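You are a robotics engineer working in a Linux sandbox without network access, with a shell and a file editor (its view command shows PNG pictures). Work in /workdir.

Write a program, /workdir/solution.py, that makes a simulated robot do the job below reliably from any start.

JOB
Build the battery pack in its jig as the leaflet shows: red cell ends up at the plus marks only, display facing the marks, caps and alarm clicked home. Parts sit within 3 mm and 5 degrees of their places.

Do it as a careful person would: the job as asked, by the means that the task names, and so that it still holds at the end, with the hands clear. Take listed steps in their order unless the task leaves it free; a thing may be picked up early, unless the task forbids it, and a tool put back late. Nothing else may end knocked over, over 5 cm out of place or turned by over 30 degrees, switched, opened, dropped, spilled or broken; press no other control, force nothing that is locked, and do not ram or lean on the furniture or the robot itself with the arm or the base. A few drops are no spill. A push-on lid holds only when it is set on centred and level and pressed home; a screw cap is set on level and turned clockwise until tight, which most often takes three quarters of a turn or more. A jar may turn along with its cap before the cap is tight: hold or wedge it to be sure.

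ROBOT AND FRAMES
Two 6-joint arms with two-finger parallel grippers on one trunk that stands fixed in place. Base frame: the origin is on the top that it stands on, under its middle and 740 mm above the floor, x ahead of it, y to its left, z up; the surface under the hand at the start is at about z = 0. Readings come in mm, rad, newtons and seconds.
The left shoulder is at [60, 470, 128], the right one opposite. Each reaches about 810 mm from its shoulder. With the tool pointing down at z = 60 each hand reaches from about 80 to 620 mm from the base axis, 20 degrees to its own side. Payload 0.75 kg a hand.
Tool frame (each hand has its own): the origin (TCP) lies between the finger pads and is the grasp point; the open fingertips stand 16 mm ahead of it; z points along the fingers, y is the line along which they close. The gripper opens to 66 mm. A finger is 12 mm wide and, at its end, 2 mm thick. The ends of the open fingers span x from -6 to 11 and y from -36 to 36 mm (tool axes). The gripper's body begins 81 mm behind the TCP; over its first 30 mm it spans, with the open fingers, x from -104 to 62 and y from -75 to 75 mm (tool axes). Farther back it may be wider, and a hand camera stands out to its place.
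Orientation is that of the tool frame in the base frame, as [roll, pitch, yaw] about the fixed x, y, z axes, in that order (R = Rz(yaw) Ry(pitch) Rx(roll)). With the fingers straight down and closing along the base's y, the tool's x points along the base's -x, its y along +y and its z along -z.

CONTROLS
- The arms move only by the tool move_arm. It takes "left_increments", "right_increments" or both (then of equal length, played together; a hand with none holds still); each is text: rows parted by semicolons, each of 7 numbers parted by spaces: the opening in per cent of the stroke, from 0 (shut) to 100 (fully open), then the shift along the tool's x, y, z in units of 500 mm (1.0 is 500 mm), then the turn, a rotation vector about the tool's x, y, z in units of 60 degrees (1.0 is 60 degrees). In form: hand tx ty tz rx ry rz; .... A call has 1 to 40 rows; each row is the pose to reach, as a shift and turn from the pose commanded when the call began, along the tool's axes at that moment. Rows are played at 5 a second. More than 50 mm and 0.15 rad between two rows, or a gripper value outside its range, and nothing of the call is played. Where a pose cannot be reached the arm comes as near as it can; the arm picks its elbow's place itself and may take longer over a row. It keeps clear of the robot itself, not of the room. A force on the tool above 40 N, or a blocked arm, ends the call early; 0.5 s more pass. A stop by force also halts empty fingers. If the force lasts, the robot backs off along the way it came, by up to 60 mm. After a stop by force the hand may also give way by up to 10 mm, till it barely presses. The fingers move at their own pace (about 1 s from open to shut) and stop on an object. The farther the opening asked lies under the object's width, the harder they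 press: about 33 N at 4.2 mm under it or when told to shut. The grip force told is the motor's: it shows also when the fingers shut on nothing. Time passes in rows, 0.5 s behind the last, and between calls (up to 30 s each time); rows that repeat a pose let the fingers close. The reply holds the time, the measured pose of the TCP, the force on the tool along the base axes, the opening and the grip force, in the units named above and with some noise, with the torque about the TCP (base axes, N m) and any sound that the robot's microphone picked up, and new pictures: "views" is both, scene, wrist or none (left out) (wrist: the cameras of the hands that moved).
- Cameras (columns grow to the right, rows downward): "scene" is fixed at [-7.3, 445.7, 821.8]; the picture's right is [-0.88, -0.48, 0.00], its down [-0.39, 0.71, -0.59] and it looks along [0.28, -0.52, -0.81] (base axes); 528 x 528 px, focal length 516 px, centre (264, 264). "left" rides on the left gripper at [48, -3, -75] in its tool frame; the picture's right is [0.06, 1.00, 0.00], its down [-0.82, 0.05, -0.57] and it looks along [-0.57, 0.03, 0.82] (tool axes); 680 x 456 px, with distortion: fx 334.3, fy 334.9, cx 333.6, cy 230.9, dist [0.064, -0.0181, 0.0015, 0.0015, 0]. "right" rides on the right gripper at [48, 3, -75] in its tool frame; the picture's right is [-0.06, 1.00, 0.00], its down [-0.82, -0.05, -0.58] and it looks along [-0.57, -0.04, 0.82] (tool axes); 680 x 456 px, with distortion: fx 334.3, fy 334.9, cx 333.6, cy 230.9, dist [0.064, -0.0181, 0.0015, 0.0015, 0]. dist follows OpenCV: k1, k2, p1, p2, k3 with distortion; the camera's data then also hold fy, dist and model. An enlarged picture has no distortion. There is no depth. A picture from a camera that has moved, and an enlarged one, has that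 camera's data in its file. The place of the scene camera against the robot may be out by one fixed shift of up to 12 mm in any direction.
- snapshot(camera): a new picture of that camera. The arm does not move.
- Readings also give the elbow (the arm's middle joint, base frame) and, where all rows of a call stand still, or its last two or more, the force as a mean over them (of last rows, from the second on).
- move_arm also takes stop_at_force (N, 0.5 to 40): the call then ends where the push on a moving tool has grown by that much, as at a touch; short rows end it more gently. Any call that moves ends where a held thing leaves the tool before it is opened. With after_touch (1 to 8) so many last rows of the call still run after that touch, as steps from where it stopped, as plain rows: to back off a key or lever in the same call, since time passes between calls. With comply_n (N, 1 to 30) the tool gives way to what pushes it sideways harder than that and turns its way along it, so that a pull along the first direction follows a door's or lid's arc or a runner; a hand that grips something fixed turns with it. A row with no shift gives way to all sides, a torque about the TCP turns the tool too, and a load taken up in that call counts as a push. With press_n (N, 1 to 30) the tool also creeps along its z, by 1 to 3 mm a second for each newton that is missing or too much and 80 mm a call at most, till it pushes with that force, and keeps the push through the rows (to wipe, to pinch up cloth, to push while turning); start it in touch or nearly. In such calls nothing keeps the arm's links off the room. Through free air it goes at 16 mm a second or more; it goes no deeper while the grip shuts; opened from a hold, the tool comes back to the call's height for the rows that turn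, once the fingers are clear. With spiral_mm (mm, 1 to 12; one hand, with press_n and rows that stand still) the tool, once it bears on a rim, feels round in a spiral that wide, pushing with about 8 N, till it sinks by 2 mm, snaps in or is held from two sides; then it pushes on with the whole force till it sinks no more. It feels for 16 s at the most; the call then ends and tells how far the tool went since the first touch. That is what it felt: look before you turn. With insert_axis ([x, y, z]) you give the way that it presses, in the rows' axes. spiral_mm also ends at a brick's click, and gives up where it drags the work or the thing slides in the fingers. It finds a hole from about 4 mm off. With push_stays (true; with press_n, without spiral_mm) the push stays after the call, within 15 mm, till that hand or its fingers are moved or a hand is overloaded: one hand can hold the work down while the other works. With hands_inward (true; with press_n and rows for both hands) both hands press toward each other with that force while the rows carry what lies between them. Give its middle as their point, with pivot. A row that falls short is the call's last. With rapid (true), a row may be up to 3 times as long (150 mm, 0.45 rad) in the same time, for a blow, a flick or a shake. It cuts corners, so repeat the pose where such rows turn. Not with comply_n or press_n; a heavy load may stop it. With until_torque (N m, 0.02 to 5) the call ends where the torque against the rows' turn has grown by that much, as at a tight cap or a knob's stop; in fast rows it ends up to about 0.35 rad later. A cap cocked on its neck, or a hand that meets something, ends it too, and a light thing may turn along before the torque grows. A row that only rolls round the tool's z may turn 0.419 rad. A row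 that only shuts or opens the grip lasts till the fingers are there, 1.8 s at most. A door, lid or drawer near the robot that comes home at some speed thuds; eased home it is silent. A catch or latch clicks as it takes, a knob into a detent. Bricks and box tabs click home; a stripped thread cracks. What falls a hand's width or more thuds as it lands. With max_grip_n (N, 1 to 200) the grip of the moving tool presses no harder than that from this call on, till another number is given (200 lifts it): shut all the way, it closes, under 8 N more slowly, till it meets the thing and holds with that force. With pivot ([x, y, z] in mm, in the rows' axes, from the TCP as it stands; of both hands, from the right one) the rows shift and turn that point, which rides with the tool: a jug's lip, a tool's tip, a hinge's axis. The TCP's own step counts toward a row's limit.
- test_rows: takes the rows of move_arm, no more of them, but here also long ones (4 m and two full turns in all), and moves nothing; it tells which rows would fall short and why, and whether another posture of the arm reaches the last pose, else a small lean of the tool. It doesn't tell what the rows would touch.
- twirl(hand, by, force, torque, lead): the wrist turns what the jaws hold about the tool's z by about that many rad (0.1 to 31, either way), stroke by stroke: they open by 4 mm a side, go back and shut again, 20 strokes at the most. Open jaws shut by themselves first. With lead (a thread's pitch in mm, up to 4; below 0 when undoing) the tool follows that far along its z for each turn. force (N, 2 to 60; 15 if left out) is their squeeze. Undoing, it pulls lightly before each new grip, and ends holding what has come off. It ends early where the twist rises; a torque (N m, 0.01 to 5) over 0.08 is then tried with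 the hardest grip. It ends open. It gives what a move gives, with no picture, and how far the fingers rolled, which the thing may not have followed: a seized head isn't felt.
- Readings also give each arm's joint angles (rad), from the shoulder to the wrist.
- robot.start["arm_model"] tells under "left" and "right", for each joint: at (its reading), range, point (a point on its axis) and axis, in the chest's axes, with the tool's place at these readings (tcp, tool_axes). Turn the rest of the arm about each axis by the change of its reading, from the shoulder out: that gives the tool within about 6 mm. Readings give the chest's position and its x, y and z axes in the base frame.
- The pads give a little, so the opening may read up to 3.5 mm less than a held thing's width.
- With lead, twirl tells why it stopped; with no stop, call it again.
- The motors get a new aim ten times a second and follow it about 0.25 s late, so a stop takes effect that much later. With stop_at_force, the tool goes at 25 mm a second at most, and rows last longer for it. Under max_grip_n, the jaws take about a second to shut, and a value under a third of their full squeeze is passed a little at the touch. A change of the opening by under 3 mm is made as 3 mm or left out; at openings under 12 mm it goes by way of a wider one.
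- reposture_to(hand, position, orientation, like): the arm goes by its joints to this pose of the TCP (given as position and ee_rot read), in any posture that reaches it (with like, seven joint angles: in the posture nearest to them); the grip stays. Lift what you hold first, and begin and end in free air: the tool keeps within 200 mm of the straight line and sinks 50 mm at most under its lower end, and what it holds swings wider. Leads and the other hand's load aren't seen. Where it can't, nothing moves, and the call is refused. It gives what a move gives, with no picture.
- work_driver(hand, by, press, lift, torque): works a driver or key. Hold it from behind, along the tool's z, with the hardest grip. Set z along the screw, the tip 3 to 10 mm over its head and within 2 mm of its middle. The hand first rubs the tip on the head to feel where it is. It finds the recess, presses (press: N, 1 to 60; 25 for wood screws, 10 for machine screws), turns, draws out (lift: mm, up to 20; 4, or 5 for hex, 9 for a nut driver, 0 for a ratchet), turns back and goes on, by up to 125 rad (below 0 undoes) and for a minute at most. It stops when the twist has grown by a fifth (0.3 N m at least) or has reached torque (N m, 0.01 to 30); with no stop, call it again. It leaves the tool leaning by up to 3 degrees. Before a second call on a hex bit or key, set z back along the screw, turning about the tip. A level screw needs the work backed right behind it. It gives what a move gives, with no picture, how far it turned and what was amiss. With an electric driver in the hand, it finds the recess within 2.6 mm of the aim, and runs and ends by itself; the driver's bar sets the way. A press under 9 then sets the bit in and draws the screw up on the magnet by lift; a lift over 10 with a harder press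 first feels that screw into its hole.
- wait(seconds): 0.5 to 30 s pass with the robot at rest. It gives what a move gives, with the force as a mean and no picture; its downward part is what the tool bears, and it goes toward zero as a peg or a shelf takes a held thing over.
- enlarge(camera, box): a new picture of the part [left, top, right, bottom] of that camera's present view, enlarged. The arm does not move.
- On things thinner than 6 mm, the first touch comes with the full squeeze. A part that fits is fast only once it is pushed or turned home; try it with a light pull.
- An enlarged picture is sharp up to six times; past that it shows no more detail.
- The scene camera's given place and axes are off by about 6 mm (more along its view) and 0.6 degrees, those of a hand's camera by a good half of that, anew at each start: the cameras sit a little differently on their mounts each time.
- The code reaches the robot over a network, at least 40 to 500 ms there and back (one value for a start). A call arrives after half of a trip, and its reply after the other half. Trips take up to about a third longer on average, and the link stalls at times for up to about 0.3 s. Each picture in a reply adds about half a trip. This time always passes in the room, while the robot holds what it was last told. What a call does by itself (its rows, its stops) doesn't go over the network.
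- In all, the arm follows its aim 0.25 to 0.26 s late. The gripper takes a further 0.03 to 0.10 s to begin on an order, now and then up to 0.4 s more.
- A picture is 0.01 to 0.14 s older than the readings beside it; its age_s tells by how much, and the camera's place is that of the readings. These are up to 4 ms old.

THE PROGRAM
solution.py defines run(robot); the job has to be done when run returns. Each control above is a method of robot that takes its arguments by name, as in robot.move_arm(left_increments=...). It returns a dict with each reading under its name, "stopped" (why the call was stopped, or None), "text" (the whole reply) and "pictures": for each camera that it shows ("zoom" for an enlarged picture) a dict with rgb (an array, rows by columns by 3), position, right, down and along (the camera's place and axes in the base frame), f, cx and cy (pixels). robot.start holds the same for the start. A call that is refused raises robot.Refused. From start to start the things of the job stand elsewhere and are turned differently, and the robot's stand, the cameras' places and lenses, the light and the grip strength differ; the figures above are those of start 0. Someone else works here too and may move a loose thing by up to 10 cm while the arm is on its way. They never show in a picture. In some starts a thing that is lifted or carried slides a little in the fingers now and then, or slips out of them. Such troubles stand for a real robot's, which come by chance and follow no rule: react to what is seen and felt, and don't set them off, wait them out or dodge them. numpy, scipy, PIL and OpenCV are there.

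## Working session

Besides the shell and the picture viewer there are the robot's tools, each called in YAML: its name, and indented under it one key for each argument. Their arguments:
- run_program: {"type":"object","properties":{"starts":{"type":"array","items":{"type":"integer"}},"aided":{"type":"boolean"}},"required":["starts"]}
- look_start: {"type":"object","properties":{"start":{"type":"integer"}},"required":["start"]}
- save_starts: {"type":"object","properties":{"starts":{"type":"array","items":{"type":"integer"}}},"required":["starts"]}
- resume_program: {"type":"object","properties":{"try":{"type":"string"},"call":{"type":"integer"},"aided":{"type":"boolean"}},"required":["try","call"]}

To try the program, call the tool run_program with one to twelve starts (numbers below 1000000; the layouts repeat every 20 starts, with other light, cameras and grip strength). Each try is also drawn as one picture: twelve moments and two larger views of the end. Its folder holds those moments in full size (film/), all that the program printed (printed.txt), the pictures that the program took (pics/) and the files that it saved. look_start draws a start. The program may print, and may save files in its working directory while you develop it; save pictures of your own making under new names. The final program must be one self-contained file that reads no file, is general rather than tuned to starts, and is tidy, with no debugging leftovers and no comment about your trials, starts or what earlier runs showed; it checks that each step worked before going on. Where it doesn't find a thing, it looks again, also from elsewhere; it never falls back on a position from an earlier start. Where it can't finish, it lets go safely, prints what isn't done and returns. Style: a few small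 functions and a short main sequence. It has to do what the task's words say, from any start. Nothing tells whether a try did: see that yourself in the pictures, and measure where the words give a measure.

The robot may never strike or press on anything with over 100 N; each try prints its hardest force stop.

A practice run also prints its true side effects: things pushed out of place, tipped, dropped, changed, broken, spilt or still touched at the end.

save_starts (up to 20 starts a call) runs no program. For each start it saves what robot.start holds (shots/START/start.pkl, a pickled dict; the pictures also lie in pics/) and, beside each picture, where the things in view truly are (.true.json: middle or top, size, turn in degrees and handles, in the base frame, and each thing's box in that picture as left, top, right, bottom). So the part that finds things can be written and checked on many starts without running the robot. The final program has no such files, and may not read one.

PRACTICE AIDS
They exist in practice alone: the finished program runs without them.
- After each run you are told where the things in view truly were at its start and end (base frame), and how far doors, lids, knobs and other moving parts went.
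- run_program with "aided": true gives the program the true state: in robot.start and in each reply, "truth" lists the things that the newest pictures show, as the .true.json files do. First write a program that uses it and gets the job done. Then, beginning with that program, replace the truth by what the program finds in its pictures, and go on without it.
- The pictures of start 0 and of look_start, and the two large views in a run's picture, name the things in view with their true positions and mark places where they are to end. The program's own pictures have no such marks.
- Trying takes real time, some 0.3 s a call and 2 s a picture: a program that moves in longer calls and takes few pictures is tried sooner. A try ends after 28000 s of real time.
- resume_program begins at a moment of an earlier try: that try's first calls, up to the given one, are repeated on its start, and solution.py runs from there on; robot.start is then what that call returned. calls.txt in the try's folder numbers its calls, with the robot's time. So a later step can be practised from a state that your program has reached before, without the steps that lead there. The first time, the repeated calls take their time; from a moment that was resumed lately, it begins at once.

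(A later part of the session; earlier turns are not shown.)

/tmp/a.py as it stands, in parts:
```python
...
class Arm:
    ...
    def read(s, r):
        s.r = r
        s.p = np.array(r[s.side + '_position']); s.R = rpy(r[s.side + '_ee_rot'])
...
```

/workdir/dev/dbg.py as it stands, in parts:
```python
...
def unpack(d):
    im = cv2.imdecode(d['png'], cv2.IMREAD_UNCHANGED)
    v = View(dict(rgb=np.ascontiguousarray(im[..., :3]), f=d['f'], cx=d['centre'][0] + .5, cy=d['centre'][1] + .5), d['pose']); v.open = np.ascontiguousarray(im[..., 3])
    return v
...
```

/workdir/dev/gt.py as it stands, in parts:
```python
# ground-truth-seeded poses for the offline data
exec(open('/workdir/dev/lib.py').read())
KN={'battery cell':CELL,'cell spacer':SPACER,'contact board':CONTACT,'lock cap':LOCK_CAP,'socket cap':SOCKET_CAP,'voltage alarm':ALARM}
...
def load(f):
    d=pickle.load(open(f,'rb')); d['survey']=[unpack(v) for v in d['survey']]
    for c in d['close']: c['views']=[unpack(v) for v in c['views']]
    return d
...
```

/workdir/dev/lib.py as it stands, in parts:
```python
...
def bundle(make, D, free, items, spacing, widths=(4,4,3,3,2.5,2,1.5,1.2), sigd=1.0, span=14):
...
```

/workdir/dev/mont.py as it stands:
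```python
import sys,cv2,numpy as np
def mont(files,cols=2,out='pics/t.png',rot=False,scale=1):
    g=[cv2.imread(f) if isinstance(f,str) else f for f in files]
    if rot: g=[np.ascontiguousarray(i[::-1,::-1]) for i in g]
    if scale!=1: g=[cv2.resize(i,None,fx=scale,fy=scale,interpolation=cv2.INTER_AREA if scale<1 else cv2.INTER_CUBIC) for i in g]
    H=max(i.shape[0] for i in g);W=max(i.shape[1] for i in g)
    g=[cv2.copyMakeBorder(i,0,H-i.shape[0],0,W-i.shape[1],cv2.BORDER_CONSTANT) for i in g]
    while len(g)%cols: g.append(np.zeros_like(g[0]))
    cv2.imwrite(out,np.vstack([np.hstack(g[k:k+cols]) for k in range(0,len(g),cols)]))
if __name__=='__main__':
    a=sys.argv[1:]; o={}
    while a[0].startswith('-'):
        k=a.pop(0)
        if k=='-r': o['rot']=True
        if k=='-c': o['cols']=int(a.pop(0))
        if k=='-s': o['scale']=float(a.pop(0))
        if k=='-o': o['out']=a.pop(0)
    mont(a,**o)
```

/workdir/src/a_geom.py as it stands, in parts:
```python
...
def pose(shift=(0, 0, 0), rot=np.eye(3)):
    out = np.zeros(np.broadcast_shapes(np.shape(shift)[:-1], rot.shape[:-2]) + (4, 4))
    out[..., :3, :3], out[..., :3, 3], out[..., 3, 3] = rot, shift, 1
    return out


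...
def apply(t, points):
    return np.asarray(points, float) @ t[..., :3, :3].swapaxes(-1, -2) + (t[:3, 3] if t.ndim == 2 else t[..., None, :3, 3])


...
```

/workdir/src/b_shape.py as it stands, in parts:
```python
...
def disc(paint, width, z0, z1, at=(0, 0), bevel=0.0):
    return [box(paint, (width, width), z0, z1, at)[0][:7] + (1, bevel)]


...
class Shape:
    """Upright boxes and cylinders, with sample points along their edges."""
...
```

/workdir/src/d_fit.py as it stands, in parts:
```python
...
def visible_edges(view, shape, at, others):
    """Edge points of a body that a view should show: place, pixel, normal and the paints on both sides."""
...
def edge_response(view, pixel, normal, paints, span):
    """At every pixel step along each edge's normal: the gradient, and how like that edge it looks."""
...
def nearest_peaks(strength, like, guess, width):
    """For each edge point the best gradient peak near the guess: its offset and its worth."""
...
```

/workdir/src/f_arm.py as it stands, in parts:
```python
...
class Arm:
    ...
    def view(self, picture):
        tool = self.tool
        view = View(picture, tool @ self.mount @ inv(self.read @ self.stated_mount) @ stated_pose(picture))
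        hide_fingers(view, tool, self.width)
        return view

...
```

```bash
cd /workdir
cat > dev/shw.py <<'E'
exec(open('/workdir/dev/lib.py').read())
def getshow(run, n):
    d=pickle.load(open('/workdir/runs/%s/show%03d.pkl'%(run,n),'rb'))
    S=lambda s: next((k.shape for k in KINDS if len(k.shape.solids)==len(s) and k.shape.solids[0][6]==s[0][6]), None) or (CASE if len(s)==len(CASE.solids) else BOARD)
    return unpack(d['view']), [(S(s),at) for s,at in d['bodies']], [(S(s),at) for s,at in d['others']]
def worthpic(view, shape, at, others, scale=1):
    pt,px,n,pa=visible_edges(view,shape,at,others)
    st,like=edge_response(view,px,n,pa,7); where,worth=nearest_peaks(st,like,np.zeros(len(px)),1.2)
    im=cv2.resize(view.rgb[:,:,::-1],None,fx=scale,fy=scale,interpolation=cv2.INTER_CUBIC)
    for p,w in zip((px+.5)*scale-.5,worth): cv2.circle(im,tuple(np.int32(np.rint(p*16))),24,(255*(1-w),255*w,255*(1-w)),-1,cv2.LINE_AA,4)
    return im
E
cat > /tmp/q.py <<'E'
exec(open('/workdir/dev/shw.py').read())
ims=[]
for n in (1,2,16,12,21,27):
    v,b,o=getshow('013_start0',n); ims.append(worthpic(v,*b[0],o)[:,140:540])
mont(ims,3,'/workdir/pics/t.png',scale=1.25)
E
python /tmp/q.py
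```

```text
(no output)
```

View /workdir/pics/t.png

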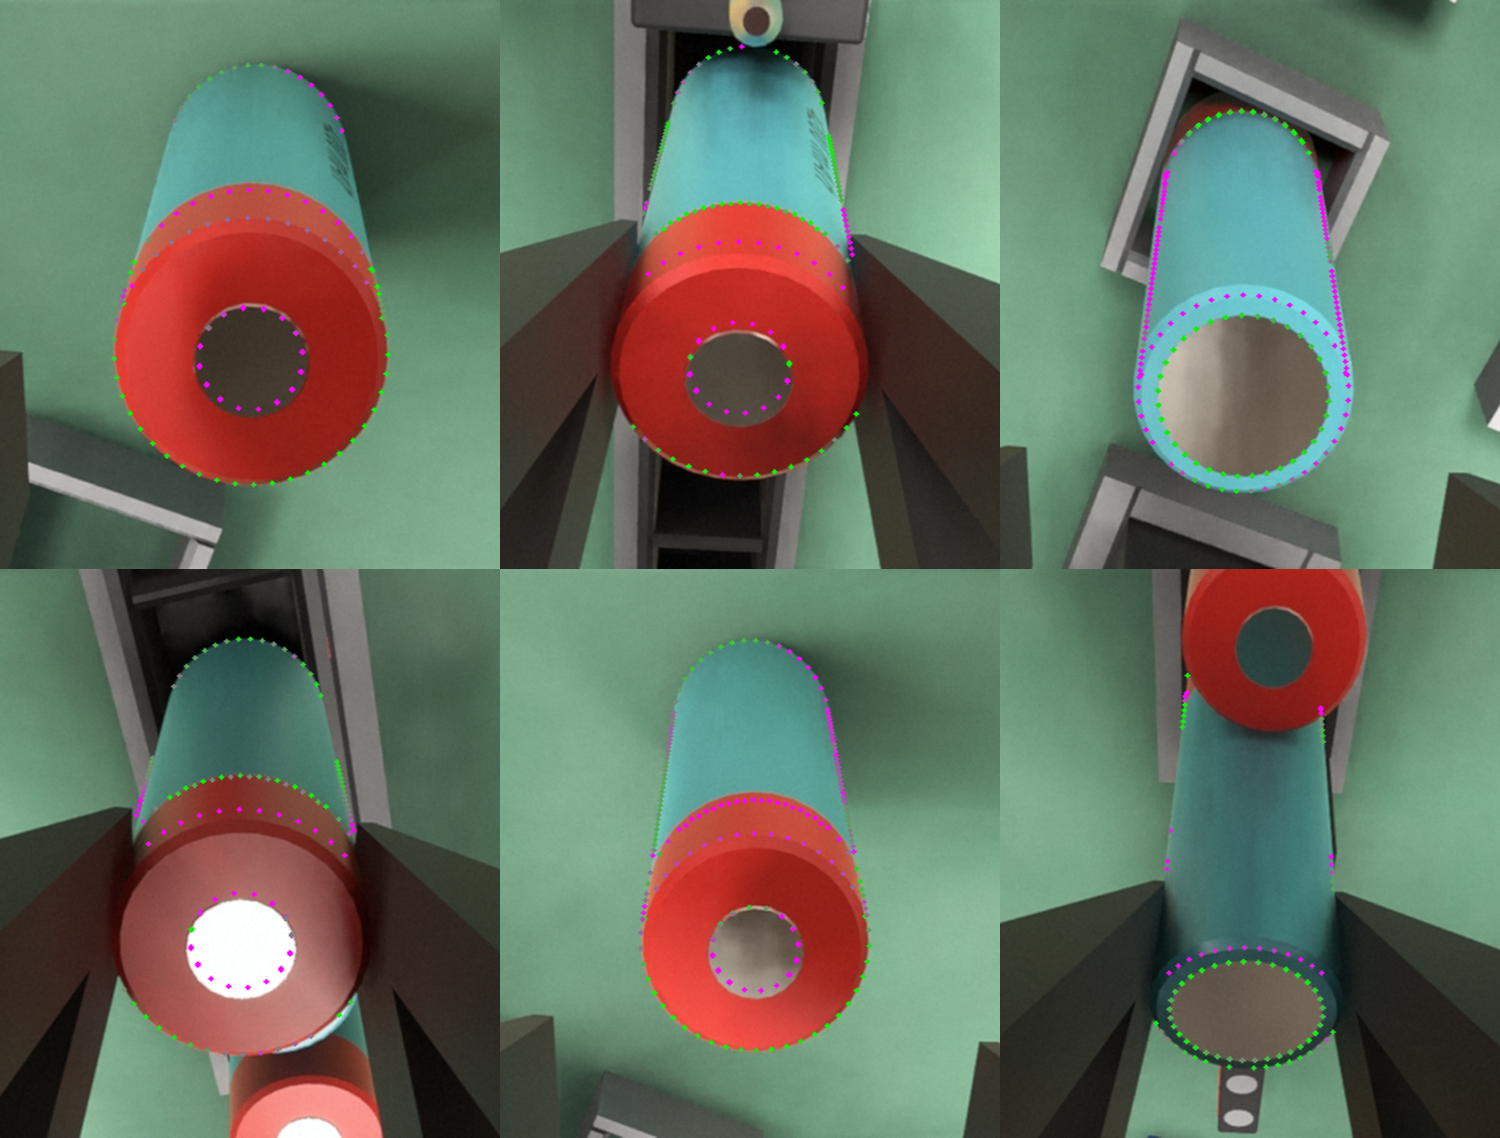

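```bash
cd /workdir && python - <<'E'
import json,glob
d=json.load(open(glob.glob('shots/0/pics/*scene.true.json')[0]))
d=d if isinstance(d,list) else d.get('things',d)
seen=set()
for t in d:
    if t['name'] not in seen: print({k:v for k,v in t.items() if k in('name','size','centre')}); seen.add(t['name'])
E
cat > /tmp/q.py <<'E'
exec(open('/workdir/dev/shw.py').read())
def make(D):
    return (disc("silver", D['ds'], 0, 0.1) + disc("teal", D['de'], 0.1, D['c0']) + disc("teal", D['d'], D['c0'], D['zr'])
            + disc("red", D['dr'], D['zr'], D['c1']) + disc("red", D['dt'], D['c1'], D['zt']) + disc("silver", D['db'], D['zt'], 70))
D=dict(ds=17,de=19.3,c0=1.0,d=21.2,zr=60.6,dr=21.4,c1=68.6,dt=19.4,zt=69.6,db=9)
items=[]
for n in (1,2,5,6,7,10,11,12,15,16,17,20,21,22,25,26,27,30):
    v,b,o=getshow('013_start0',n)
    at=b[0][1]
    S=Shape(make(D),1.0)
    for sig in ([1,1,4,1,1,1],[1,1,2,1,1,1]): at,sh,_=fit(S,at,[v],sig,o,pose(apply(at,35*Z)))
    items.append(dict(at=at,views=[v],others=o,sigma=[2,2,2,1,1,1],n=n))
for k in range(2): D=bundle(make,D,[k for k in D if k!='d'],items,1.0,widths=(4,3,3,2.5,2,1.5,1.2))
S=Shape(make(D))
for I in items: print(I['n'], apply(I['at'],35*Z), I['at'][:3,2])
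mont([worthpic(I['views'][0],S,I['at'],I['others'])[:,140:540] for I in items if I['n'] in (1,2,16,12,21,20)],3,'/workdir/pics/t.png',scale=1.25)
E
python /tmp/q.py
```

```text
{'name': 'battery cell', 'centre': [265.0, 207.0, 44.0], 'size': [21.0, 21.0, 70.0]}
{'name': 'cell spacer', 'centre': [165.0, 83.0, 8.0], 'size': [181.0, 28.0, 16.0]}
{'name': 'contact board', 'centre': [423.0, -137.0, 27.0], 'size': [181.0, 28.0, 18.0]}
{'name': 'lock cap', 'centre': [201.0, -141.0, 16.0], 'size': [16.0, 16.0, 14.0]}
{'name': 'socket cap', 'centre': [258.0, -297.0, 16.0], 'size': [21.0, 13.0, 17.0]}
{'name': 'voltage alarm', 'centre': [285.0, -215.0, 25.0], 'size': [38.0, 13.0, 30.0]}
{'name': 'cell case', 'centre': [282.0, -25.0, 52.0], 'size': [180.0, 28.0, 85.0]}
{'name': 'green project board', 'centre': [327.0, -25.0, 12.0], 'size': [550.0, 260.0, 23.0]}
{'name': 'battery pack leaflet', 'centre': [599.0, 0.0, 133.0], 'size': [420.0, 193.0, 265.0]}
{'name': 'blue club t-shirt', 'centre': [342.0, 426.0, 39.0]}
share [0.68 0.66 0.69 0.5  0.61 0.5  0.64 0.73 0.7  0.49 0.74 0.63 0.62 0.67 0.62 0.52 0.62 0.61] last change 0.04
ds=16.32, de=19.50, c0=1.09, d=21.20, zr=58.27, dr=21.19, c1=69.01, dt=19.54, zt=69.95, db=8.82
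share [0.68 0.67 0.69 0.5  0.61 0.5  0.66 0.74 0.7  0.5  0.74 0.63 0.63 0.67 0.61 0.52 0.63 0.61] last change 0.03
ds=16.32, de=19.50, c0=1.09, d=21.20, zr=58.19, dr=21.18, c1=68.99, dt=19.54, zt=69.93, db=8.82
1 [370.31 111.19  44.41] [ 0. -0.  1.]
2 [274.1   35.19  89.46] [-0.02 -0.01  1.  ]
5 [274.19  35.42  48.9 ] [ 0. -0.  1.]
6 [257.1  159.69  44.45] [-0. -0. -1.]
7 [272.94  10.8   92.78] [-0.   -0.02 -1.  ]
10 [274.29  10.3   48.76] [-0. -0. -1.]
11 [256.9  205.44  44.31] [-0.   -0.01  1.  ]
12 [273.38 -11.95  84.46] [ 0.01 -0.04  1.  ]
15 [274.04 -14.92  48.98] [-0. -0.  1.]
16 [256.95 114.73  44.69] [-0. -0. -1.]
17 [272.91 -37.14  87.71] [ 0.01 -0.01 -1.  ]
20 [273.07 -39.2   49.28] [-0.    0.01 -1.  ]
21 [388.63 174.15  44.56] [ 0. -0.  1.]
22 [272.93 -64.62  83.79] [ 0.01 -0.01  1.  ]
25 [273.61 -64.85  49.01] [ 0. -0.  1.]
26 [316.76 205.05  44.6 ] [-0.01  0.   -1.  ]
27 [272.73 -84.76  86.74] [ 0.    0.02 -1.  ]
30 [274.2  -89.72  49.22] [-0.  0. -1.]
```

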